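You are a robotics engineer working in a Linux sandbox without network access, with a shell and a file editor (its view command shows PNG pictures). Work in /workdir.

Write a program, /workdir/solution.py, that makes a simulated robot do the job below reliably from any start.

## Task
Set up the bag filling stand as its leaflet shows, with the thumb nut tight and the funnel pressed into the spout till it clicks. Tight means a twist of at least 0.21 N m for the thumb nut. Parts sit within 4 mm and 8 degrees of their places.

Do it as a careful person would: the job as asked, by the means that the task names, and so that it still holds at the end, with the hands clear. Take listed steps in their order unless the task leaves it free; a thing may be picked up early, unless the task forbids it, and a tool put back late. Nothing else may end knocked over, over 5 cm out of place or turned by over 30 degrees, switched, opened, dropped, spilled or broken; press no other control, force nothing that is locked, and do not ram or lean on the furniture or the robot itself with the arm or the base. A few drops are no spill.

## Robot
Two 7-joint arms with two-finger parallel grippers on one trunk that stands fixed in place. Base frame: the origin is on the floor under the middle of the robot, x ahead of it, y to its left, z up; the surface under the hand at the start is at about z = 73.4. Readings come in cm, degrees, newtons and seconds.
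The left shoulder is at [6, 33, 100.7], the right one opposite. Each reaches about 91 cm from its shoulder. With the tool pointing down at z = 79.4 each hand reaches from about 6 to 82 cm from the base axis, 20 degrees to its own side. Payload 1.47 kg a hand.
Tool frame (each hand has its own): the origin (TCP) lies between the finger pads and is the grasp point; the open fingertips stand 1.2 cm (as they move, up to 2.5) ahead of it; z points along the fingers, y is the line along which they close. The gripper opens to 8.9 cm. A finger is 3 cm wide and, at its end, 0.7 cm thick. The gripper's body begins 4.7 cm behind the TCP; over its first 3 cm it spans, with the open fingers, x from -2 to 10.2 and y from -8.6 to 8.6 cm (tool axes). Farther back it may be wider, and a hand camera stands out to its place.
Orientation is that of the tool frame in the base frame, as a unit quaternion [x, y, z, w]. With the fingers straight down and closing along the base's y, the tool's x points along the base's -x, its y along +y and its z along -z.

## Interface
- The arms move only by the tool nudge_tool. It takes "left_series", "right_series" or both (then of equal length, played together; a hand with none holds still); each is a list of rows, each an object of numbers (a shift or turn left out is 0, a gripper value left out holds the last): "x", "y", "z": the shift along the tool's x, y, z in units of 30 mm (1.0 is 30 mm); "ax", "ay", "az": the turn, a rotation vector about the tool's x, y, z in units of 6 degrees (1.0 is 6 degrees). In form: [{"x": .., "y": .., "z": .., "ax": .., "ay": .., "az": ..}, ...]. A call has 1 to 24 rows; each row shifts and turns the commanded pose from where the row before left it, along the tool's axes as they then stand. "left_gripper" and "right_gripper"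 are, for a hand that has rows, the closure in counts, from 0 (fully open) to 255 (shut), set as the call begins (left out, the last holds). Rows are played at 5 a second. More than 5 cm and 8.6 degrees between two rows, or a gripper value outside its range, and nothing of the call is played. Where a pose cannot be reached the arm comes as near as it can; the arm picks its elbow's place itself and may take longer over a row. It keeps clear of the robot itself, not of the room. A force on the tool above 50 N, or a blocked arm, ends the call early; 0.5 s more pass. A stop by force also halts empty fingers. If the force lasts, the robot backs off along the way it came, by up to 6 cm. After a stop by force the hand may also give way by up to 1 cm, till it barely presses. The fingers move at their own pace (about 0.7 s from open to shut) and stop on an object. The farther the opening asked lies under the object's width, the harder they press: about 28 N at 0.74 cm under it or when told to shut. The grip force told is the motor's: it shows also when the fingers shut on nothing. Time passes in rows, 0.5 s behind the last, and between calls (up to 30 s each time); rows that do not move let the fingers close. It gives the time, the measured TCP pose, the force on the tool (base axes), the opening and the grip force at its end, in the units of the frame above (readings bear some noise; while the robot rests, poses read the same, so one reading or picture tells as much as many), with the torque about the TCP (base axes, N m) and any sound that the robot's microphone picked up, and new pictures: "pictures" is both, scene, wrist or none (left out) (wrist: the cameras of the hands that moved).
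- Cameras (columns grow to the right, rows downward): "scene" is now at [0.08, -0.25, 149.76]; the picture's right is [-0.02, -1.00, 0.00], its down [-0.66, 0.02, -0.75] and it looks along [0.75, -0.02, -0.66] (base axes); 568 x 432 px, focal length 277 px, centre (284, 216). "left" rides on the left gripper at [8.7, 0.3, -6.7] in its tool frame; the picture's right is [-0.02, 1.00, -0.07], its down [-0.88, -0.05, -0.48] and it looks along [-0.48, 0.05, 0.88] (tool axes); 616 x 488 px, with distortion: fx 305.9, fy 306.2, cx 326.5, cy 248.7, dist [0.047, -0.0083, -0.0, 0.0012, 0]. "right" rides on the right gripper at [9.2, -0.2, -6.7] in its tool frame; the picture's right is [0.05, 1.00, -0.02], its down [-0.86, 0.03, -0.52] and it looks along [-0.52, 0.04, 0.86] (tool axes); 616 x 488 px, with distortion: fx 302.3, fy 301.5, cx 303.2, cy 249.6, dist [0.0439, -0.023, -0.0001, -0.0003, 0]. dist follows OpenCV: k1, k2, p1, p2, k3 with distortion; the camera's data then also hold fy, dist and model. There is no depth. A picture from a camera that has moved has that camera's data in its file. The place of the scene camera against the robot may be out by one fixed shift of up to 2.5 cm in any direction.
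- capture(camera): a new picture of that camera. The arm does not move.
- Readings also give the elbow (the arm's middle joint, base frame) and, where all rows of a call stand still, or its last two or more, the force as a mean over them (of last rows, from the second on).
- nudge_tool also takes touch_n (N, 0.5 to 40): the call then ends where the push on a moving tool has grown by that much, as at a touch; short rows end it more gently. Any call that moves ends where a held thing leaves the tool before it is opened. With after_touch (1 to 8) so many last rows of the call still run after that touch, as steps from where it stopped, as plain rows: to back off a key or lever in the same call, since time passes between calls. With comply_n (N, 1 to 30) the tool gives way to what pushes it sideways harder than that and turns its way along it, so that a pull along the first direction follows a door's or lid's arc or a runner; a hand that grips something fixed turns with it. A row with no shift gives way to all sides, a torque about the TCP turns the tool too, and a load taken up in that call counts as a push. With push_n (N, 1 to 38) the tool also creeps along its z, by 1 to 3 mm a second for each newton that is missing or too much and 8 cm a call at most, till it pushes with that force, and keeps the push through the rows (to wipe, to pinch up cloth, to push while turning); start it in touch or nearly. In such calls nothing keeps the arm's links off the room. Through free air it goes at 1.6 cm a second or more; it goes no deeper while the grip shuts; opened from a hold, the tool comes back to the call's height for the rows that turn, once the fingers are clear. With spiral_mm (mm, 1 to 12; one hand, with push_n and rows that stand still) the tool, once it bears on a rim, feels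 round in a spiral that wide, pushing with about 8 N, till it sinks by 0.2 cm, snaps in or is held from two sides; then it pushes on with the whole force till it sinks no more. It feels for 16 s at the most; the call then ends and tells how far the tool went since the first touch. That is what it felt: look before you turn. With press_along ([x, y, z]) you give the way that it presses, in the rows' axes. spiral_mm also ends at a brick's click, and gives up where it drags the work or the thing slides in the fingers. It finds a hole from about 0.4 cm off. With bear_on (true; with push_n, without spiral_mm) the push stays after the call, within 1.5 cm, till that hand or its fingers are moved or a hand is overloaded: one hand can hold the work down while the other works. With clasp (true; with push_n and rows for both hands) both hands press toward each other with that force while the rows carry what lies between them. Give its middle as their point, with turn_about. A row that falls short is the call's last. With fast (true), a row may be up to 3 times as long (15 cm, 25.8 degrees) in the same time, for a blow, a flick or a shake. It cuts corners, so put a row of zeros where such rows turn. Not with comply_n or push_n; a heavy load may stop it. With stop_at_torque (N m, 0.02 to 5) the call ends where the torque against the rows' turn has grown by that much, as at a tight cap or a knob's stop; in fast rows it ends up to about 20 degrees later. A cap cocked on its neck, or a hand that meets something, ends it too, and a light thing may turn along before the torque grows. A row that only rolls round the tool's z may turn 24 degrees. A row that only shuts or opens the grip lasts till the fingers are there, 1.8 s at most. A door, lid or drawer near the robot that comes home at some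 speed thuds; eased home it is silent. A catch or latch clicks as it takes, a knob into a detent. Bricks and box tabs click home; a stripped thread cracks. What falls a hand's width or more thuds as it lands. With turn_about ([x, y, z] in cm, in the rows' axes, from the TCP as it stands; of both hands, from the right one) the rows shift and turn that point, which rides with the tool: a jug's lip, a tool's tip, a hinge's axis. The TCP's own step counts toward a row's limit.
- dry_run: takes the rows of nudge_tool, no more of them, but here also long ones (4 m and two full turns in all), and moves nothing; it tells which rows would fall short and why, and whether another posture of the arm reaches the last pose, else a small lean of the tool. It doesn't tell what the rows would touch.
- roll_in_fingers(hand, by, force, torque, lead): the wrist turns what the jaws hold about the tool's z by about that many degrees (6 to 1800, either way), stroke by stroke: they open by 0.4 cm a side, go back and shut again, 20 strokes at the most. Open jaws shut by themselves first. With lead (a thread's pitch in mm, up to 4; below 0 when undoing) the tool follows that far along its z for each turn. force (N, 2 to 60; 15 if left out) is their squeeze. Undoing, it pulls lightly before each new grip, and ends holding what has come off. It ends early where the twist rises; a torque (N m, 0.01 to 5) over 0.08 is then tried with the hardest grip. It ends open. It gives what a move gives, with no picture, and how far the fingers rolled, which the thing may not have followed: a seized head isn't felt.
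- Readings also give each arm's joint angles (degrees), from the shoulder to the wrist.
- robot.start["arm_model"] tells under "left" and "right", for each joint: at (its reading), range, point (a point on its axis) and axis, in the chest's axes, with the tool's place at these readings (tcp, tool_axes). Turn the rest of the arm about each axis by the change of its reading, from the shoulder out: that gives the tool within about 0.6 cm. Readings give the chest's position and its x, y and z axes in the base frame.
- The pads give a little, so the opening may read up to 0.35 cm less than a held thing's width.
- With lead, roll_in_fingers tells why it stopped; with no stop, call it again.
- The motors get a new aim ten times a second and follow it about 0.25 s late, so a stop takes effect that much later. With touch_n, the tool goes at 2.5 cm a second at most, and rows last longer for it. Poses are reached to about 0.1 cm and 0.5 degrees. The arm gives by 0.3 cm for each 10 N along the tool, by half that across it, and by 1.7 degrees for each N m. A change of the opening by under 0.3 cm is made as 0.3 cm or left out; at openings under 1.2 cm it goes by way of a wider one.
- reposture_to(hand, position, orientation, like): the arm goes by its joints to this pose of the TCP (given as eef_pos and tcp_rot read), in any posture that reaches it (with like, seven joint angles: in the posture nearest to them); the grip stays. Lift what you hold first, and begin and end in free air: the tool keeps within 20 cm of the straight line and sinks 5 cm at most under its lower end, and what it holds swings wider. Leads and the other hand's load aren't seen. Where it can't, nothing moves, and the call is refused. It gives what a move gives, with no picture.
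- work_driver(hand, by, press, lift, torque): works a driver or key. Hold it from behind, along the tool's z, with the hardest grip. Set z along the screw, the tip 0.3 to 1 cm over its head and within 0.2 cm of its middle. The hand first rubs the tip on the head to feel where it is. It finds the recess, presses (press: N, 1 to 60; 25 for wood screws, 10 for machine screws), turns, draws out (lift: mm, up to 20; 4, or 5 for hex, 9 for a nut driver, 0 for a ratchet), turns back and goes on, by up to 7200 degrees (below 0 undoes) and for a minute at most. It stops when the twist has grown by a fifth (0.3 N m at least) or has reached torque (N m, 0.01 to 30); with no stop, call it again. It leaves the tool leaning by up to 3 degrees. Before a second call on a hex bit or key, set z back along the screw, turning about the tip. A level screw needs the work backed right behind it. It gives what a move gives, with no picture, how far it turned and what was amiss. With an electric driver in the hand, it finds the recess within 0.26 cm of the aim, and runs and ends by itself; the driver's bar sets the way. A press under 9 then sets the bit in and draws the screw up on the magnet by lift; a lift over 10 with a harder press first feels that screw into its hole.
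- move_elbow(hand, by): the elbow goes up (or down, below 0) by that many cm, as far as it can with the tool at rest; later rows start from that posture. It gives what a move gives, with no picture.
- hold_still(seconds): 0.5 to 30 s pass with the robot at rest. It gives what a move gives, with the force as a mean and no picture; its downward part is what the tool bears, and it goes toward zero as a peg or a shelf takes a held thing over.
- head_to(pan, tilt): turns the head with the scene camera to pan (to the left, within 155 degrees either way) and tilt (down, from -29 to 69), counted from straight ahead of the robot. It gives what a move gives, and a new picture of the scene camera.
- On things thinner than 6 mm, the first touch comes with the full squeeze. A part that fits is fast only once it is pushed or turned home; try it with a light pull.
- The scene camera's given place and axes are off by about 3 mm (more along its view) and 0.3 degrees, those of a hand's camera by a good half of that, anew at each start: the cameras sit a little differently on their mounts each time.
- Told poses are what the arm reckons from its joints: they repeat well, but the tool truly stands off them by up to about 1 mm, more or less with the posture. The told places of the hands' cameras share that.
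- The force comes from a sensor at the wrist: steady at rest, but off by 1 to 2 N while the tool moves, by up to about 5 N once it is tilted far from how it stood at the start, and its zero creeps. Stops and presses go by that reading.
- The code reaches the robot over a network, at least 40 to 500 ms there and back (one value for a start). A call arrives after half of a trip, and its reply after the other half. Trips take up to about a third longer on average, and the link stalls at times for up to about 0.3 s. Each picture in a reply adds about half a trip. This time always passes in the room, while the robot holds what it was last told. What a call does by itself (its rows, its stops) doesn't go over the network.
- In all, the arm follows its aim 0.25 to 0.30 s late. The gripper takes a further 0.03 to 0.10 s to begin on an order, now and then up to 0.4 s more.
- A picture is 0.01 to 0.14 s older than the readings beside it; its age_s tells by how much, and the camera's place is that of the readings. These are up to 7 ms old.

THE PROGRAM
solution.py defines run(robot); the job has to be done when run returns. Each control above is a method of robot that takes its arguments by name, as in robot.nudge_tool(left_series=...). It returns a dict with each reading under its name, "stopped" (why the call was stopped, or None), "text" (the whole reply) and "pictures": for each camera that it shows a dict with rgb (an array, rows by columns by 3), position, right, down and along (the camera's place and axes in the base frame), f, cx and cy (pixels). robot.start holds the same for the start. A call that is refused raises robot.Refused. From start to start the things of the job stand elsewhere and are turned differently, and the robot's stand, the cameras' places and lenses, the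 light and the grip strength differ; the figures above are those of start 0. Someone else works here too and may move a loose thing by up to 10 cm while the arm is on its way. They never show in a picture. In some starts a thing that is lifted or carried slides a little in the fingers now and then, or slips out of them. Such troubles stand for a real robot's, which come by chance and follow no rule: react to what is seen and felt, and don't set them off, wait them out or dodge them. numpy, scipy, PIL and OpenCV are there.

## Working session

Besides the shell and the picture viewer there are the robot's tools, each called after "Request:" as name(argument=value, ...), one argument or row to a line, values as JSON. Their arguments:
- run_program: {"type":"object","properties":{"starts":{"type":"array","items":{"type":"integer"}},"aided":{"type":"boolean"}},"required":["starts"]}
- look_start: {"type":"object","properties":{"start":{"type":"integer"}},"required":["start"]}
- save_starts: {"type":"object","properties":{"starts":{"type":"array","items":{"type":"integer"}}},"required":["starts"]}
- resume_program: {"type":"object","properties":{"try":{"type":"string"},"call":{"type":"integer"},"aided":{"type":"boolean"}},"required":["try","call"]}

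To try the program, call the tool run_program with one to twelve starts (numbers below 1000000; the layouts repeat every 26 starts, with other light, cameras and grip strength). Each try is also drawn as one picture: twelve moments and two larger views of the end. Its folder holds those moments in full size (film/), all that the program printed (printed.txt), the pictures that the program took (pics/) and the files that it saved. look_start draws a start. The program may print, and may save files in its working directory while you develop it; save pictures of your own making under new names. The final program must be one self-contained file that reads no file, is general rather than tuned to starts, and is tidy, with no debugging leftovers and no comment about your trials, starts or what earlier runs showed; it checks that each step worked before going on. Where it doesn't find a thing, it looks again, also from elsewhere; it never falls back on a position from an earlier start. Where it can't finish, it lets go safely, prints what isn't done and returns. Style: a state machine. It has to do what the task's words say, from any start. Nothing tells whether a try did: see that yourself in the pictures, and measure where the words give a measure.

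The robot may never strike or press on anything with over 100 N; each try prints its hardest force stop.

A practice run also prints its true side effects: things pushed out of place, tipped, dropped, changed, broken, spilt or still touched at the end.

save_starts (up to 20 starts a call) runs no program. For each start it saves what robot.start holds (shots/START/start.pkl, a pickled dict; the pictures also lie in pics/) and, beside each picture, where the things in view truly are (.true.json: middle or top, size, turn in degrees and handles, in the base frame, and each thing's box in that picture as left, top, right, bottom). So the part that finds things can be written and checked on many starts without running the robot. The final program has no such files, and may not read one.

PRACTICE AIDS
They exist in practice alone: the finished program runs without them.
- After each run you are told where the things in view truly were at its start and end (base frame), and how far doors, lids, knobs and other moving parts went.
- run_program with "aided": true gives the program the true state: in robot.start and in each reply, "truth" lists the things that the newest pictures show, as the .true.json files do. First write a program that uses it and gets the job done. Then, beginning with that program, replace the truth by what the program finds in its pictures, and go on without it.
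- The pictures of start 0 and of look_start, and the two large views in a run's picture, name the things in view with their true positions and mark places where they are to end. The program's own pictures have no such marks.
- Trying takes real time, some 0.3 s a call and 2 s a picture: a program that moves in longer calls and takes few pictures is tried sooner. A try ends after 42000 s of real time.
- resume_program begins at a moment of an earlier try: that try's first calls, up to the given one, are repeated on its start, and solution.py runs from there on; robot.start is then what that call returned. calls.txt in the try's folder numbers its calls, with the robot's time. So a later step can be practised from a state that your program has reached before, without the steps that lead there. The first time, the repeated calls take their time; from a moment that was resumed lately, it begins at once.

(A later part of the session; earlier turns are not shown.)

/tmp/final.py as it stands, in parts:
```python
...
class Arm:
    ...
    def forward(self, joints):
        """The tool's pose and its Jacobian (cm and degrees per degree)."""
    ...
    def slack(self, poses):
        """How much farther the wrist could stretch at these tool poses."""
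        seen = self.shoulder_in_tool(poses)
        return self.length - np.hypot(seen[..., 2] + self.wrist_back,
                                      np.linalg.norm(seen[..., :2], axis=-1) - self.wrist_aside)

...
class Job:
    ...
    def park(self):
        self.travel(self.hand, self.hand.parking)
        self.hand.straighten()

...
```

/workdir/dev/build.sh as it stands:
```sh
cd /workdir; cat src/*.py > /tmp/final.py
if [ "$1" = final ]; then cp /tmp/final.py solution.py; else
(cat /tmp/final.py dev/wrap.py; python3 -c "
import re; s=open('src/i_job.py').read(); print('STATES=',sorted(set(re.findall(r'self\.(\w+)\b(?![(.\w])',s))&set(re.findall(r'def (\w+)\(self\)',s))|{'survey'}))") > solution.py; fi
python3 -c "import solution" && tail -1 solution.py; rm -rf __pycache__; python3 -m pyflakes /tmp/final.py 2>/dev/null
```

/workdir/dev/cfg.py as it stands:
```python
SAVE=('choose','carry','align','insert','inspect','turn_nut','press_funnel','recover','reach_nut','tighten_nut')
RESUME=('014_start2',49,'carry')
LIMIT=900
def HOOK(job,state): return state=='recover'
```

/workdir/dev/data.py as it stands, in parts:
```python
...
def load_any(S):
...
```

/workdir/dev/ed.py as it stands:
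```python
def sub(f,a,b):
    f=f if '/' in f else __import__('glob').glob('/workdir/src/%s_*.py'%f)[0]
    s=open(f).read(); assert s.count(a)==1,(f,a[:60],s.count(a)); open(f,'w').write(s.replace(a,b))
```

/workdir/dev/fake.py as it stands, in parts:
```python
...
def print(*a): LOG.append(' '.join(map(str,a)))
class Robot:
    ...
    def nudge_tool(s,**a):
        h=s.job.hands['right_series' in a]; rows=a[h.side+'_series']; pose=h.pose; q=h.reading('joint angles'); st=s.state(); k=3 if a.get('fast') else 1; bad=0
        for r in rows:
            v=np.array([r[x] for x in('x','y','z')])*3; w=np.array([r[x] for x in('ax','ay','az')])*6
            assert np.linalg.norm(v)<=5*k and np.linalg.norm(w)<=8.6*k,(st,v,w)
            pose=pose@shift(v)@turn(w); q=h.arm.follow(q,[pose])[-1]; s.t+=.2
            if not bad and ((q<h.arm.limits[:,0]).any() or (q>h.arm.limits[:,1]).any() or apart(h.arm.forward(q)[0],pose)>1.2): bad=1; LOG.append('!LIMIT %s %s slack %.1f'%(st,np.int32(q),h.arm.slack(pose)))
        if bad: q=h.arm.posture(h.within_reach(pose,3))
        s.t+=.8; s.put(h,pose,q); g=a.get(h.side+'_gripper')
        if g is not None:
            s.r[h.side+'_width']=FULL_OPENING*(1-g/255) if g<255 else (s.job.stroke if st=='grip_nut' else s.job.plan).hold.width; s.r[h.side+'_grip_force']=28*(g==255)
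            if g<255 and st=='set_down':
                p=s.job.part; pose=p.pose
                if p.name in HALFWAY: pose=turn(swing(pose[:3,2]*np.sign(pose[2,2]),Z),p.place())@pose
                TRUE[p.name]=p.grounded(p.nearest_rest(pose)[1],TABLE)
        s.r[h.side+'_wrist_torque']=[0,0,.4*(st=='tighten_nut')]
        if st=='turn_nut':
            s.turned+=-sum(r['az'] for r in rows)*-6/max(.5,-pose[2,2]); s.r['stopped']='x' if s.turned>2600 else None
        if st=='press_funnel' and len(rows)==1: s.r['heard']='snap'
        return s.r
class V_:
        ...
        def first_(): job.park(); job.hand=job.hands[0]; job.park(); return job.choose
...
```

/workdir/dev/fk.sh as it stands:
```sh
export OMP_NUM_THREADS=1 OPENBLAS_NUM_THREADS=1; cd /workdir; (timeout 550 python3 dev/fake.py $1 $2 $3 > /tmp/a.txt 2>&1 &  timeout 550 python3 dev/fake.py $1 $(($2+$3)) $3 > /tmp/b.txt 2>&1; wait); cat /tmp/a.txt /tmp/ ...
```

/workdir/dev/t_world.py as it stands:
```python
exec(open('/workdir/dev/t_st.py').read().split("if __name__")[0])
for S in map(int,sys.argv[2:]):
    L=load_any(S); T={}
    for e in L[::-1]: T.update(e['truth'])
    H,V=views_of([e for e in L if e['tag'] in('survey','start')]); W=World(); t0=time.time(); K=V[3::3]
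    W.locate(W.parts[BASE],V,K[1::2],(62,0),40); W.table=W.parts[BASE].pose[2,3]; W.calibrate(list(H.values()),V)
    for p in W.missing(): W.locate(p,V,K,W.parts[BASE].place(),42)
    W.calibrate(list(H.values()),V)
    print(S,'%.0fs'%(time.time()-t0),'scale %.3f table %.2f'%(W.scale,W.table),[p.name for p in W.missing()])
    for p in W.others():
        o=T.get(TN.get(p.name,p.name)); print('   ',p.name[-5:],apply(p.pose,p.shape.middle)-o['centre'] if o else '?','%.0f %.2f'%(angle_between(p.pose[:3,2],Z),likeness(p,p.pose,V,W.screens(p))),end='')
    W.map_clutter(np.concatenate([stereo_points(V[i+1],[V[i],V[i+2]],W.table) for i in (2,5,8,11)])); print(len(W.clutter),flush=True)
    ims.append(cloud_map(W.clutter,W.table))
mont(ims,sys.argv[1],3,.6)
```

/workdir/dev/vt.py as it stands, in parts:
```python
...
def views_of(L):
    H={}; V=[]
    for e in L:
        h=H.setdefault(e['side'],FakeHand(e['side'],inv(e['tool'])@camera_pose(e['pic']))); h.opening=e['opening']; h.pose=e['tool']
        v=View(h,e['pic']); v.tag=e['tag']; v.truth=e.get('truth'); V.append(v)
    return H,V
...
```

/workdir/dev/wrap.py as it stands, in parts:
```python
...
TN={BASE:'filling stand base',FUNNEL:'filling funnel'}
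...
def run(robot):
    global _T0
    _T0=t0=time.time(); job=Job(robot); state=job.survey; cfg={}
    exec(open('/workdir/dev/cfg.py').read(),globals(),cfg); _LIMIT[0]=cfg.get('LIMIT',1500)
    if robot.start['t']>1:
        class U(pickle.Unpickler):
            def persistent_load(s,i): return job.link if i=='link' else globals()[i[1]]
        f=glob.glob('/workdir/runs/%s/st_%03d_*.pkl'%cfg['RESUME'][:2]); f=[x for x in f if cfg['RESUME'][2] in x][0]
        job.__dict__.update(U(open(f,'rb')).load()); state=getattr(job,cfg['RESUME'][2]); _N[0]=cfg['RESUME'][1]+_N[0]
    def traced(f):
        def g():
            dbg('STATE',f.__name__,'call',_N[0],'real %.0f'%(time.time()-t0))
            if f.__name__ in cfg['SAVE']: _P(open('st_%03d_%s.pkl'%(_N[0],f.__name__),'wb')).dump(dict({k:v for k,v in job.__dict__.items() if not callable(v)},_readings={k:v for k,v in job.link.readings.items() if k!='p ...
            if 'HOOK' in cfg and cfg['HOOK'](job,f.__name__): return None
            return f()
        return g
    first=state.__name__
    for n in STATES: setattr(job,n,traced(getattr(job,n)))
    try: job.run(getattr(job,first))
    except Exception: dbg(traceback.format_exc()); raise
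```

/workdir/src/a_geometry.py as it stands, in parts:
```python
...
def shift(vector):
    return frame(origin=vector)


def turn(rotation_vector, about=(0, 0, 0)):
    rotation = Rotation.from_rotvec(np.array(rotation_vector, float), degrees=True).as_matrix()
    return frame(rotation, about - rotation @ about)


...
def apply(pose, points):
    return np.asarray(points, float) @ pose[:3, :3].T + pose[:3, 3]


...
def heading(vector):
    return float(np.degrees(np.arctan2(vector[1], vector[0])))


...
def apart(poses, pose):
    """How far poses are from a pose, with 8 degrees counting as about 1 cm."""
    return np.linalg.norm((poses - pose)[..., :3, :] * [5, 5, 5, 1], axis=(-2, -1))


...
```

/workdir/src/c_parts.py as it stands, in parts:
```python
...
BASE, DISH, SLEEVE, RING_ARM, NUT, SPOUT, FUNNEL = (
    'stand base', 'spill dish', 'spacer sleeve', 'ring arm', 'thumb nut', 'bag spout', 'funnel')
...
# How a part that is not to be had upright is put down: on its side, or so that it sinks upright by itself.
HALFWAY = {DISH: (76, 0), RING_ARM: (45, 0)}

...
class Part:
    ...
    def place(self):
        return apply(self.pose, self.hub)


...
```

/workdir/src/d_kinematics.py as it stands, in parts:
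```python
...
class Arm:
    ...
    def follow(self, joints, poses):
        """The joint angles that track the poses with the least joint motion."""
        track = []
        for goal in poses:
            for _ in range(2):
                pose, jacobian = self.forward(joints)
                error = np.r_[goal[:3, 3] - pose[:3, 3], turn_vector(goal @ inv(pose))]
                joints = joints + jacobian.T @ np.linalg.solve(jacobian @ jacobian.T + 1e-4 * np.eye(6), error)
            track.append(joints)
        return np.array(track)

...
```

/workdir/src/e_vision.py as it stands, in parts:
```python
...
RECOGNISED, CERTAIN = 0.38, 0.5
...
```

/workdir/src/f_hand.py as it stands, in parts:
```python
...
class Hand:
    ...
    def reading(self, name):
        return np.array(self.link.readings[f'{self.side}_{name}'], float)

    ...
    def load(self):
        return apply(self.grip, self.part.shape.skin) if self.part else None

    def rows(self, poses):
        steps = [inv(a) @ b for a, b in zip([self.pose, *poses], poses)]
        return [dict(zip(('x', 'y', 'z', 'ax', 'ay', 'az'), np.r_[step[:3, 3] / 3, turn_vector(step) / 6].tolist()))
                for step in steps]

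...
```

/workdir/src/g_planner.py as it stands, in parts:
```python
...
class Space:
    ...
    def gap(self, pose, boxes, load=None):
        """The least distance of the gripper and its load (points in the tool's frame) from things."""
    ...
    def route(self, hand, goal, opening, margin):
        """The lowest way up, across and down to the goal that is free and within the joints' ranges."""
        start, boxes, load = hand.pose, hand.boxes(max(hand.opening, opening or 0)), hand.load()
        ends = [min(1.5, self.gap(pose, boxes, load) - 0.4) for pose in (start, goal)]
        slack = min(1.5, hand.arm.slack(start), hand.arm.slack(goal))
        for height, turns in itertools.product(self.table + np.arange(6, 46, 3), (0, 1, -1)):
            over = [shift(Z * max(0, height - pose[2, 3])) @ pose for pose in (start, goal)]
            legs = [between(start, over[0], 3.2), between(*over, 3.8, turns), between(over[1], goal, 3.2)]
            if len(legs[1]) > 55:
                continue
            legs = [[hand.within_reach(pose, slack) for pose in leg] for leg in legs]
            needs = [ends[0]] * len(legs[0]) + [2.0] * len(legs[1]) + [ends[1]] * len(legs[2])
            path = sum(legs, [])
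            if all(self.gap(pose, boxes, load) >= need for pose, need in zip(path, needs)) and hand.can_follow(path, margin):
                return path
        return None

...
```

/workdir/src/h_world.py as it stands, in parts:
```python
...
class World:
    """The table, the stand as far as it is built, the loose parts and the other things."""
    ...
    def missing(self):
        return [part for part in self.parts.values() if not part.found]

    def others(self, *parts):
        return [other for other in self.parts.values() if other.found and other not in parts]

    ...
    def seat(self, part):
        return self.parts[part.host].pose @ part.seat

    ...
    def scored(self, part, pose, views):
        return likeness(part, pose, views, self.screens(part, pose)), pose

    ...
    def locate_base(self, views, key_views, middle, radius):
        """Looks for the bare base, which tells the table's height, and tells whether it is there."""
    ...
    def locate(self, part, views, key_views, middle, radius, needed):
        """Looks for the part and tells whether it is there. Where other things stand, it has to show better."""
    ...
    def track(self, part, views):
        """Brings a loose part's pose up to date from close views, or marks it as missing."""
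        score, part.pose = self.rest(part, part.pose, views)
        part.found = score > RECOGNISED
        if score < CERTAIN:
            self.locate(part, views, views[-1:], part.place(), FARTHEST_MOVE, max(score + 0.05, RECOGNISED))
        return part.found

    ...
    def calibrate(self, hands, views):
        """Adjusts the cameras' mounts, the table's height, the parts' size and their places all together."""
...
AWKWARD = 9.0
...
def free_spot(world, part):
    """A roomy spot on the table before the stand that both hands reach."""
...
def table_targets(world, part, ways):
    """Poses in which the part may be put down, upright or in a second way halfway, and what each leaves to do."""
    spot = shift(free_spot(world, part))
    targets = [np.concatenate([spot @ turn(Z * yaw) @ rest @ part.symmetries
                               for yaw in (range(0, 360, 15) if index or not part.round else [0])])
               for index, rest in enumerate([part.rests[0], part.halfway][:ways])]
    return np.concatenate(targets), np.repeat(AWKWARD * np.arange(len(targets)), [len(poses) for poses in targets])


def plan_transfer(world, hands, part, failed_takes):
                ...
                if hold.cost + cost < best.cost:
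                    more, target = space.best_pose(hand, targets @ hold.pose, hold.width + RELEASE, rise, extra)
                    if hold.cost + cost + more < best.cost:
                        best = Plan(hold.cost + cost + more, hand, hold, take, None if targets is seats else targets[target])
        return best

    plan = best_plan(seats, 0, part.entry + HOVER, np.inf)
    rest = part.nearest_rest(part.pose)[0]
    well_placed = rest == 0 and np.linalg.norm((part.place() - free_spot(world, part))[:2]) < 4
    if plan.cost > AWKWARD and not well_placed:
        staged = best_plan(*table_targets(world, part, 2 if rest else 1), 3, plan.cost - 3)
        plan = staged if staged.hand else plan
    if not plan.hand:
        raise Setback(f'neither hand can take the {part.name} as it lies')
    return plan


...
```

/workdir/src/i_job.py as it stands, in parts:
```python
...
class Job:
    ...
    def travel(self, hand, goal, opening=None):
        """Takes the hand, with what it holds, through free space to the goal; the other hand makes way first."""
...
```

```bash
cd /workdir && cat dev/vt.py | head -40; cat dev/t_st.py | head -30; python3 - <<'E'
exec(open('dev/ed.py').read())
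sub('g',"ends = [min(1.5, self.gap(pose, boxes, load) - 0.4) for pose in (start, goal)]","ends = [min(0.6, self.gap(pose, boxes, load) - 0.4) for pose in (start, goal)]")
sub('h','''    spot = shift(free_spot(world, part))
    targets = [np.concatenate([spot @ turn(Z * yaw) @ rest @ part.symmetries
                               for yaw in (range(0, 360, 15) if index or not part.round else [0])])
               for index, rest in enumerate([part.rests[0], part.halfway][:ways])]
    return np.concatenate(targets), np.repeat(AWKWARD * np.arange(len(targets)), [len(poses) for poses in targets])
''','''    spot, targets, costs = shift(free_spot(world, part)) @ turn(Z * heading(world.seat(part)[:3, 0])), [], []
    for index, rest in enumerate([part.rests[0], part.halfway][:ways]):
        for yaw in range(-180, 180, 15) if index or not part.round else [0]:
            targets.extend(spot @ turn(Z * yaw) @ rest @ part.symmetries)
            costs += [AWKWARD * index + (0 if part.round else abs(yaw) / 60)] * len(part.symmetries)
    return np.array(targets), np.array(costs)
''')
sub('h',"well_placed = rest == 0 and np.linalg","well_placed = plan.hand and rest == 0 and np.linalg")
E
sh dev/fk.sh n 0 30
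```

```text
import sys, time, glob; sys.path.insert(0,'/workdir/dev')
for f in sorted(glob.glob('/workdir/src/*.py')): exec(compile(open(f).read(),f,'exec'))
from data import *; from mont import mont
np.set_printoptions(precision=2,suppress=True,linewidth=170)
TN={BASE:'filling stand base',FUNNEL:'filling funnel'}
NOQ=np.zeros((0,4,3))
class FakeHand:
    def __init__(s,side,mount): s.side=side; s.mount=mount; s.correction=np.eye(4); s.opening=8.87
    def boxes(s,o=None): return gripper_boxes(s.opening,s.mount[:3,3])
def views_of(L):
    H={}; V=[]
    for e in L:
        h=H.setdefault(e['side'],FakeHand(e['side'],inv(e['tool'])@camera_pose(e['pic']))); h.opening=e['opening']; h.pose=e['tool']
        v=View(h,e['pic']); v.tag=e['tag']; v.truth=e.get('truth'); V.append(v)
    return H,V
def truth_of(L):
    T={}
    for e in L: T.update(e['truth'])
    b=T[TN[BASE]]; s=(b['size'][2]/17+b['size'][1]/15.7+b['size'][0]/12.4)/3
    table=np.mean([T[TN.get(n,n)]['centre'][2]-T[TN.get(n,n)]['size'][2]/2 for n in PIECES if TN.get(n,n) in T and T[TN.get(n,n)]['tilt']==0])
    return T,s,table
def true_pose(T,p):
    o=T[TN.get(p.name,p.name)]; return shift(o['centre'])@turn(Z*(o['yaw']+{BASE:90,RING_ARM:90,NUT:18}.get(p.name,0)))@shift(-p.shape.middle)
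def bgr(v):
    rgb=np.exp(v.tones@np.linalg.inv(LIGHT_RED_YELLOW.T))-0.2
    return (255*np.clip(rgb/2.2,0,1)**0.75).astype(np.uint8)[:,:,::-1].copy()
def overlay(v,shape,pose,size=400,screens=NOQ,pad=8,centre=None,rad=None):
    o=Outline(v,shape,inv(v.pose)@pose,screens,3); uv=o.pixels
    if not len(uv): return np.zeros((size,size,3),np.uint8)
    lo,hi=uv.min(0),uv.max(0); c=(lo+hi)/2; r=(hi-lo).max()/2+pad
    if centre is not None: c=v.pixels(apply(inv(v.pose)@pose,centre)); r=rad
    k=size/2/r; M=np.array([[k,0,size/2-k*c[0]],[0,k,size/2-k*c[1]]])
    im=cv2.warpAffine(bgr(v),M,(size,size),flags=cv2.INTER_CUBIC)
    for q,s in zip(uv@M[:,:2].T+M[:,2],o.match(0,1.0)[1]): cv2.circle(im,(int(q[0]*8),int(q[1]*8)),8,(0,int(255*s),int(255*(1-s))),-1,cv2.LINE_AA,3)
    return im
def nudge(p): return shift(p[:3])@turn(p[3:6])
def load_job(f):
    job=Job.__new__(Job); link=Link.__new__(Link)
    class U(pickle.Unpickler):
        def persistent_load(s,i): return link if i=='link' else globals()[i[1]]
exec(open('/workdir/dev/vt.py').read())
ims=[];ref=pickle.load(open('dev/cal.pkl','rb'))
def cloud_map(P,table,k=7):
    im=np.full((75*k,140*k,3),255,np.uint8); P=P[np.argsort(P[:,2])]
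    c=cv2.applyColorMap(np.uint8(np.clip((P[:,2]-table)/22,0,1)**.7*255)[None],cv2.COLORMAP_JET)[0]
    for p,cc in zip(P,c): cv2.circle(im,(int((60-p[1])*k),int((105-p[0])*k)),1,cc.tolist(),-1)
    return im
if __name__=='__main__':
  for S in (1,3,6,9):
    L=load_any(S); T,s,table=truth_of(L); H,V=views_of([e for e in L if e['tag']=='survey']); t0=time.time()
    H['left'].correction=twist(ref[S][:6]); H['right'].correction=twist(ref[S][6:])
    P=np.concatenate([stereo_points(V[i+1],[V[i],V[i+2]],table) for i in (0,3,6,9)]); print(len(P),time.time()-t0)
    ims.append(cloud_map(P,table))
  mont(ims,'dev/m.png',2,.85)
n ok 60 of 60
12 ok   475/7s [ 68 -15] dis0:r3.3 sle0:r2.5 arm0:l1.5S arm0:r2.3 !LIMIT approach [-19   2  54 140   4  31 -32] slack 31.4 nut0:r6.7 sw108/2 spo0:r2.6 fun0:r0.0
32 ok   495/7s [63 -7] dis0:l3.3 !LIMIT approach [-56 -15 105 115   4  58  -3] slack 19.8 sle0:r2.4 arm0:r3.3S arm0:r1.9 nut0:r2.4 sw120/1 spo0:l2.8 fun0:r0.0
50 ok   508/8s [67 -1] dis0:r3.4 sle0:l3.0 !LIMIT approach [-22   1  75 102  -4  53   8] slack 14.6 arm0:l6.3 nut0:l3.9 sw84/2 spo0:r2.7 fun0:r0.5
57 ok   397/6s [61 14] dis0:l3.3 !LIMIT approach [-43 -20  89 128   6  43  -8] slack 24.9 sle0:l1.6 arm0:l1.9 nut0:l2.1 sw228/0 spo0:l3.5 fun1:l2.3
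```

```bash
cd /workdir && python3 - <<'E'
import pickle
s=pickle.load(open('shots/2/start.pkl','rb'))
for k in('left','right'): print(k,s['arm_model'][k]['range'])
E
for m in 0 1 2; do sh dev/fk.sh o$m 0 2 '.'; done 2>&1 | tail -30
```

```text
left [[-175.0, 175.0], [-116.0, 118.0], [-175.0, 175.0], [-3.0, 181.0], [-175.0, 175.0], [-95.0, 178.0], [-175.0, 175.0]]
right [[-175.0, 175.0], [-116.0, 118.0], [-175.0, 175.0], [-3.0, 181.0], [-175.0, 175.0], [-95.0, 178.0], [-175.0, 175.0]]
    def first_(): job.park(); job.hand=job.hands[0]; job.park(); return job.choose
                  ^^^^^^^^
AttributeError: 'Job' object has no attribute 'park'. Did you mean: 'part'?
o2 ok 0 of 26
Traceback (most recent call last):
  File "/workdir/dev/fake.py", line 86, in <module>
    for seed in range(int(sys.argv[2]),int(sys.argv[2])+int(sys.argv[3])): trial(seed,sys.argv[1])
                                                                           ~~~~~^^^^^^^^^^^^^^^^^^
  File "/workdir/dev/fake.py", line 78, in trial
    job.run(first_)
    ~~~~~~~^^^^^^^^
  File "/workdir/src/i_job.py", line 28, in run
    state = state()
  File "/workdir/dev/fake.py", line 77, in first_
    def first_(): job.park(); job.hand=job.hands[0]; job.park(); return job.choose
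                  ^^^^^^^^
AttributeError: 'Job' object has no attribute 'park'. Did you mean: 'part'?
Traceback (most recent call last):
  File "/workdir/dev/fake.py", line 86, in <module>
    for seed in range(int(sys.argv[2]),int(sys.argv[2])+int(sys.argv[3])): trial(seed,sys.argv[1])
                                                                           ~~~~~^^^^^^^^^^^^^^^^^^
  File "/workdir/dev/fake.py", line 78, in trial
    job.run(first_)
    ~~~~~~~^^^^^^^^
  File "/workdir/src/i_job.py", line 28, in run
    state = state()
  File "/workdir/dev/fake.py", line 77, in first_
    def first_(): job.park(); job.hand=job.hands[0]; job.park(); return job.choose
                  ^^^^^^^^
AttributeError: 'Job' object has no attribute 'park'. Did you mean: 'part'?
```

```bash
cd /workdir && python3 - <<'E'
exec(open('dev/ed.py').read())
sub('/workdir/dev/fake.py',"def first_(): job.park(); job.hand=job.hands[0]; job.park(); return job.choose","def first_(): job.travel(job.hands[0],job.hands[0].parking); return job.choose")
sub('/workdir/dev/fake.py',"LOG.append('!LIMIT %s %s slack %.1f'%(st,np.int32(q),h.arm.slack(pose)))","LOG.append('!LIMIT %s %s %s from %s slack %.1f err %.1f row %d/%d'%(st,h.side,np.int32(q),np.int32(h.reading('joint angles')),h.arm.slack(pose),apart(h.arm.forward(q)[0],pose),rows.index(r),len(rows)))")
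E
python3 dev/fake.py n 57 1; python3 dev/fake.py n 50 1;  python3 dev/fake.py n 12 1
```

```text
57 ok   397/6s [61 14] R*5 dis0:l3.3 R*2 !LIMIT approach left [-43 -20  89 128   6  43  -8] from [-40 -21   0 125   0  76 -40] slack 24.9 err 3.5 row 16/18 sle0:l1.6 arm0:l1.9 nut0:l2.1 sw228/0 spo0:l3.5 fun1:l2.3
50 ok   508/8s [67 -1] R*6 dis0:r3.4 sle0:l3.0 R !LIMIT approach left [-22   1  75 102  -4  53   8] from [-40 -21   0 125   0  76 -40] slack 14.6 err 3.5 row 19/23 arm0:l6.3 nut0:l3.9 sw84/2 spo0:r2.7 R fun0:r0.5 R
12 ok   475/7s [ 68 -15] R*5 dis0:r3.3 sle0:r2.5 arm0:l1.5S R arm0:r2.3 !LIMIT approach left [-19   2  54 140   4  31 -32] from [-25  14  58 142 -19  21 -15] slack 31.4 err 2.2 row 1/24 R nut0:r6.7 sw108/2 spo0:r2.6 fun0:r0.0
```

```bash
cd /workdir && python3 - <<'E'
exec(open('dev/ed.py').read())
sub('d',"""np.eye(6), error)
            track.append(joints)""","""np.eye(6), error)
                track.append(joints)""")
E
python3 dev/fake.py n 57 1; python3 dev/fake.py n 50 1;  python3 dev/fake.py n 12 1; for m in 0 1 2; do sh dev/fk.sh o$m 0 5 '.'; done 2>&1 | tail -40
```

```text
57 ok   401/6s [61 14] R*5 dis0:l3.3 R*3 sle0:l1.6 arm0:l1.9 nut0:l2.1 sw228/0 spo0:l3.5 fun1:l2.3
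50 ok   510/7s [67 -1] R*6 dis0:r3.4 sle0:l3.0 R*2 arm0:l6.3 nut0:l3.9 sw84/2 spo0:r2.7 R fun0:r0.5 R
12 ok   478/7s [ 68 -15] R*5 dis0:r3.3 sle0:r2.5 arm0:l1.5S R arm0:r2.3 R*2 nut0:r6.7 sw108/2 spo0:r2.6 fun0:r0.0
o0 ok 8 of 10
0 ok   76/2s [ 59 -22] dis1:l16.8S dis0:r3.3 [ 74 -12]
1 ok   79/3s [ 68 -20] dis1:l16.8S dis0:r3.4 [61  9]
2 ok   76/3s [59 14] dis1:l18.0S dis0:r3.3 [71 30]
3 FAIL 25/2s [58 12] neither hand can take the spill dish as it lies.*3 [73  0]
4 FAIL 35/49s [62 22] dis1:l18.9S the left hand has no free way.*3 [61  8]
5 ok   78/3s [66  0] dis1:l17.1S dis0:r3.3 [51 21]
6 ok   73/3s [60 -7] dis1:l16.7S dis0:r3.3 [ 41 -25]
7 ok   67/3s [67 12] !LIMIT first_ right [-101    3   97   98   -2   82 -134] from [ -56   30   74   96  -30   76 -156] slack 13.3 err 1.8 row 9/24 dis1:l16.8S dis0:l3.3 [47  8]
8 ok   72/2s [ 68 -11] dis1:r16.8S dis0:r3.3 [52 -4]
9 ok   67/3s [59  1] dis1:l16.9S dis0:l3.3 [44  9]
o1 ok 9 of 10
0 ok   73/1s [ 59 -22] sle1:l8.6 [ 39 -32]
1 ok   63/1s [ 68 -20] sle1:l8.8 [55 -1]
2 ok   66/1s [59 14] sle1:r8.2 !LIMIT approach right [-14   8  57 129 -28  26  39] from [-39 -21   0 125   0  76 -40] slack 26.1 err 1.3 row 17/24 [56 25]
3 FAIL 25/0s [58 12] neither hand can take the spacer sleeve as it lies.*3 [ 66 -13]
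4 ok   57/1s [62 22] sle1:l7.1 [76 31]
5 ok   67/2s [66  0] sle1:l8.0 [68 21]
6 ok   61/1s [60 -7] sle1:r7.2 [47 15]
7 ok   65/1s [67 12] !LIMIT first_ right [-101    3   97   98   -2   82 -134] from [ -56   30   74   96  -30   76 -156] slack 13.3 err 1.8 row 9/24 sle1:l7.7 [47 -1]
8 ok   59/0s [ 68 -11] sle1:l7.8 [67 14]
9 ok   70/1s [59  1] sle1:r7.5 [48 17]
o2 ok 10 of 10
0 ok   78/1s [ 59 -22] arm1:l10.7S arm0:r1.7 [ 41 -13]
1 ok   71/1s [ 68 -20] arm1:r11.3S arm0:r2.2 [ 46 -10]
2 ok   65/1s [59 14] arm1:l11.0S arm0:l1.5 [61 41]
3 ok   65/1s [58 12] arm1:l11.1S arm0:l1.5 [65 26]
4 ok   64/1s [62 22] arm1:l12.6S arm0:l1.6 [44  5]
5 ok   76/1s [66  0] arm1:r11.6S arm0:r3.5 [40  0]
6 ok   72/1s [60 -7] arm1:l12.4S arm0:r1.9 [71 11]
7 ok   72/1s [67 12] !LIMIT first_ right [-101    3   97   98   -2   82 -134] from [ -56   30   74   96  -30   76 -156] slack 13.3 err 1.8 row 9/24 arm1:l11.8S arm0:l2.7 [60 36]
8 ok   73/1s [ 68 -11] arm1:l11.7S arm0:r2.7 [70 11]
9 ok   66/1s [59  1] arm1:l13.2S arm0:l1.9 [67 32]
```

```bash
cd /workdir && for m in 3 4 5; do sh dev/fk.sh o$m 0 5 '.'; done 2>&1 | tail -40
```

```text
o3 ok 9 of 10
0 ok   46/0s [ 59 -22] nut1:l12.1 [43 -1]
1 ok   53/1s [ 68 -20] nut1:r15.3 [67  2]
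2 ok   77/7s [59 14] nut1:l12.1 the left hand has no free way.*2 nut0:l1.4 [41 -8]
3 ok   54/1s [58 12] nut1:l12.4 [41  7]
4 FAIL 25/0s [62 22] neither hand can take the thumb nut as it lies.*3 [71  8]
5 ok   51/1s [66  0] nut1:l12.6 [58 27]
6 ok   52/0s [60 -7] nut1:l12.2 [ 42 -10]
7 ok   57/1s [67 12] !LIMIT first_ right [-101    3   97   98   -2   82 -134] from [ -56   30   74   96  -30   76 -156] slack 13.3 err 1.8 row 9/24 nut1:r12.3 [52 -1]
8 ok   54/1s [ 68 -11] nut1:r12.2 !LIMIT approach right [-19  14  72 126 -61  44 -40] from [-40 -21   0 125   0  76 -40] slack 26.8 err 1.3 row 21/24 [50  8]
9 ok   45/1s [59  1] nut1:l12.8 [71 27]
o4 ok 10 of 10
0 ok   98/7s [ 59 -22] spo2:r16.0S spo1:r10.4 the right hand has no free way. spo1:r10.5 [ 49 -43]
1 ok   85/1s [ 68 -20] spo2:l15.9S spo1:r8.6 [75  3]
2 ok   51/1s [59 14] spo1:l6.9 [38 25]
3 ok   70/2s [58 12] spo2:r16.2S spo1:r8.0 [63  1]
4 ok   46/1s [62 22] spo1:l7.1 [51  5]
5 ok   52/1s [66  0] spo1:l6.6 [ 48 -10]
6 ok   92/3s [60 -7] spo2:r15.1S spo1:l7.0 [68 20]
7 ok   67/2s [67 12] spo1:l13.4S spo1:l7.0 [66 26]
8 ok   56/1s [ 68 -11] spo1:r6.6 [ 57 -15]
9 ok   49/1s [59  1] spo1:l7.9 [48 17]
o5 ok 7 of 10
0 FAIL 22/1s [ 59 -22] neither hand can take the funnel as it lies.*3 [ 71 -38]
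1 ok   48/1s [ 68 -20] fun1:r2.3 [61  9]
2 ok   48/1s [59 14] fun1:l3.0 [52 -4]
3 FAIL 25/1s [58 12] neither hand can take the funnel as it lies.*3 [40 22]
4 FAIL 27/1s [62 22] neither hand can take the funnel as it lies.*3 [59 45]
5 ok   47/1s [66  0] fun1:l3.9 [76 21]
6 ok   52/1s [60 -7] fun1:r2.3 [ 42 -10]
7 ok   53/1s [67 12] fun1:r2.8 [61 -2]
8 ok   44/3s [ 68 -11] fun1:r3.8 [ 61 -24]
9 ok   50/1s [59  1] fun1:r2.9 [ 42 -11]
```

```bash
cd /workdir && python3 - <<'E'
exec(open('dev/ed.py').read())
sub('c',"HALFWAY = {DISH: (76, 0), RING_ARM: (45, 0)}","HALFWAY = {DISH: (76, 0), RING_ARM: (45, 0), FUNNEL: (78, 0)}")
open('dev/cfg.py','w').write("""SAVE=('choose','carry','align','insert','inspect','grip_nut','press_funnel','recover','reach_nut','tighten_nut','check_stand','take','check_nut')
RESUME=('014_start2',49,'carry')
LIMIT=1800
""")
open('dev/t_world.py','w').write('''exec(open('/workdir/dev/t_st.py').read().split("if __name__")[0])
for S in map(int,sys.argv[1:]):
    L=load_any(S); T={}
    for e in L[::-1]: T.update(e['truth'])
    H,V=views_of([e for e in L if e['tag'] in('survey','start')]); W=World(); t0=time.time(); K=V[3::3]
    W.locate_base(V,K[1::2],(57,0),42); W.calibrate(list(H.values()),V)
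    for p in W.missing(): W.locate(p,V,K,W.parts[BASE].place(),42,CERTAIN)
    print(S,'%.0fs'%(time.time()-t0),'scale %.3f table %.2f'%(W.scale,W.table),[p.name for p in W.missing()],end='')
    for p in W.others():
        o=T.get(TN.get(p.name,p.name)); print(' ',p.name[-5:],'%.1f'%np.linalg.norm(apply(p.pose,p.shape.middle)-o['centre']) if o else '?','%.2f'%(W.scored(p,p.pose,V)[0]),end='')
    print(flush=True)
''')
E
sh dev/fk.sh o5 0 5 '.'; export OMP_NUM_THREADS=1; (timeout 500 python3 dev/t_world.py 0 1 2 3 5 > /tmp/a.txt 2>&1 & timeout 500 python3 dev/t_world.py 6 7 8 9 10 11 > /tmp/b.txt 2>&1; wait); cat /tmp/a.txt /tmp/b.txt | cut -c1-220
```

```text
o5 ok 10 of 10
0 ok   69/2s [ 59 -22] fun2:r15.2S fun0:r0.0 [ 71 -38]
1 ok   48/1s [ 68 -20] fun1:r2.3 [61  9]
2 ok   48/1s [59 14] fun1:l3.0 [52 -4]
3 ok   88/10s [58 12] fun2:r15.0S fun0:l0.0 the right hand has no free way. fun0:l0.0 the right hand has no free way. fun0:l0.0 !LIMIT approach right [154 -18 -75 140 -76  71 133] from [144  35 -55 12
4 ok   68/1s [62 22] fun2:l15.0S fun0:l0.0 [59 45]
5 ok   47/1s [66  0] fun1:l3.9 [76 21]
6 ok   52/1s [60 -7] fun1:r2.3 [ 42 -10]
7 ok   53/1s [67 12] fun1:r2.8 [61 -2]
8 ok   44/3s [ 68 -11] fun1:r3.8 [ 61 -24]
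9 ok   50/2s [59  1] fun1:r2.9 [ 42 -11]
0 42s scale 1.002 table 73.53 []   base 0.2 0.69   dish 0.2 0.82  leeve 0.2 0.76  g arm 0.1 0.67  b nut 0.2 0.78  spout 0.1 0.65  unnel 0.2 0.66
1 45s scale 1.013 table 73.28 []   base 0.1 0.66   dish 0.1 0.74  leeve 0.1 0.72  g arm 0.1 0.64  b nut 0.2 0.76  spout 0.1 0.69  unnel 0.1 0.62
Traceback (most recent call last):
ValueError: not enough values to unpack (expected 2, got 1)

During handling of the above exception, another exception occurred:

Traceback (most recent call last):
  File "/workdir/dev/t_world.py", line 6, in <module>
    W.locate_base(V,K[1::2],(57,0),42); W.calibrate(list(H.values()),V)
                                        ~~~~~~~~~~~^^^^^^^^^^^^^^^^^^^^
  File "/workdir/src/h_world.py", line 192, in calibrate
    change = adjust([(view, part.shape, self.screens(part, part.pose)) for part in parts for view in views], place,
  File "/workdir/src/e_vision.py", line 139, in adjust
    placements = np.array(place(state * spread))
                          ~~~~~^^^^^^^^^^^^^^^^
  File "/workdir/src/h_world.py", line 189, in place
    to_cameras = inv(np.array([view.told @ mounts[view.hand] for view in views]))
  File "/workdir/src/a_geometry.py", line 49, in inv
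    return np.linalg.inv(pose)
           ~~~~~~~~~~~~~^^^^^^
numpy.linalg.LinAlgError: 1-dimensional array given. Array must be at least two-dimensional
6 50s scale 1.007 table 72.42 []   base 0.1 0.68   dish 0.2 0.70  leeve 0.2 0.66  g arm 0.2 0.57  b nut 0.2 0.68  spout 0.2 0.66  unnel 0.2 0.60
7 42s scale 0.986 table 72.62 []   base 0.1 0.66   dish 0.1 0.74  leeve 0.1 0.65  g arm 0.1 0.61  b nut 0.1 0.70  spout 0.2 0.66  unnel 0.1 0.65
8 44s scale 1.028 table 72.83 []   base 0.2 0.69   dish 0.2 0.77  leeve 0.1 0.75  g arm 0.2 0.69  b nut 0.1 0.76  spout 0.1 0.73  unnel 0.1 0.64
9 42s scale 1.023 table 73.67 []   base 0.1 0.69   dish 0.1 0.79  leeve 0.1 0.72  g arm 0.1 0.66  b nut 0.1 0.75  spout 0.1 0.71  unnel 0.1 0.64
10 40s scale 1.002 table 73.00 ['thumb nut', 'bag spout']   base ? 0.69   dish 0.2 0.75  leeve 0.2 0.74  g arm 0.2 0.69  unnel 0.2 0.66
11 43s scale 1.008 table 73.99 []   base 0.1 0.68   dish 0.1 0.76  leeve 0.1 0.70  g arm 0.2 0.64  b nut 0.2 0.77  spout 0.2 0.69  unnel 0.1 0.67
```

```bash
cd /workdir && sh dev/build.sh
```

```text
STATES= ['align', 'approach', 'carry', 'check_nut', 'check_stand', 'choose', 'grip_nut', 'insert', 'inspect', 'press_funnel', 'put_back', 'reach_nut', 'recover', 'search', 'set_down', 'survey', 'swing_back', 'take', 'tighten_nut', 'turn_nut']
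```

Request:
run_program(
  starts=[3],
  aided=true,
)

```text
start 3: the program ran to its end; ended at 615 s after 279 calls; force stops 0; side effects: none; picture: runs/017_start3/film.png
truly, at the start (base frame, cm): spill dish middle [70.6, 23.5, 74.5], turned 179.0 degrees; spacer sleeve middle [53.5, 20.1, 79.7], turned -108.0 degrees; ring arm middle [66.1, 36.8, 74.0], turned 137.0 degrees; bag spout middle [44.8, -0.5, 76.4], turned -52.0 degrees; thumb nut middle [49.6, -10.0, 74.0], turned 30.0 degrees; filling funnel middle [61.4, -10.6, 76.4], turned 102.0 degrees; filling stand base middle [62.0, 7.6, 81.8], turned -95.0 degrees; funnel rest middle [67.7, -18.1, 74.7], turned -12.0 degrees; burnt bar middle [54.3, -37.6, 74.9], turned -119.0 degrees; bar rest middle [54.3, -37.6, 73.8], turned -119.0 degrees
truly, at the end (base frame, cm): spill dish middle [59.6, 7.7, 75.7], turned -143.0 degrees; spacer sleeve middle [67.5, 7.0, 81.0], turned -102.0 degrees; ring arm middle [63.0, 7.4, 88.2], turned -96.0 degrees; bag spout middle [59.5, 7.8, 87.3], turned -30.0 degrees; thumb nut middle [67.5, 7.0, 89.7], turned -174.0 degrees; filling funnel middle [59.5, 7.8, 93.0], turned 96.0 degrees; sealer press arm middle [69.4, -69.3, 98.1], turned to 100.0 degrees (shut 0.0, open 100.0); scrap tray middle [55.7, -65.1, 74.3], turned -92.0 degrees; burnt bar middle [54.3, -37.6, 74.9], turned -119.0 degrees; bar rest middle [54.3, -37.6, 73.8], turned -119.0 degrees; terminal nut middle [68.6, -59.3, 81.1], turned -85.0 degrees; new bar middle [67.7, -49.7, 79.9], turned -85.0 degrees; terminal nut middle [66.9, -40.0, 81.1], turned -85.0 degrees; bag sealer middle [67.7, -53.2, 78.9], turned -85.0 degrees
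truly, parts that move: sealer press arm turns from 0 (shut) to 100 (open) degrees: 100 at the start, 100 to 100 on the way, 100 at the end
The stand base is found.
The spill dish is in its place.
The spacer sleeve is in its place.
The ring arm is in its place.
The thumb nut is in its place.
The thumb nut is tight at 0.32 N m.
The bag spout is in its place.
The funnel is in its place.
The funnel has clicked into the spout.
The bag filling stand is set up.
```

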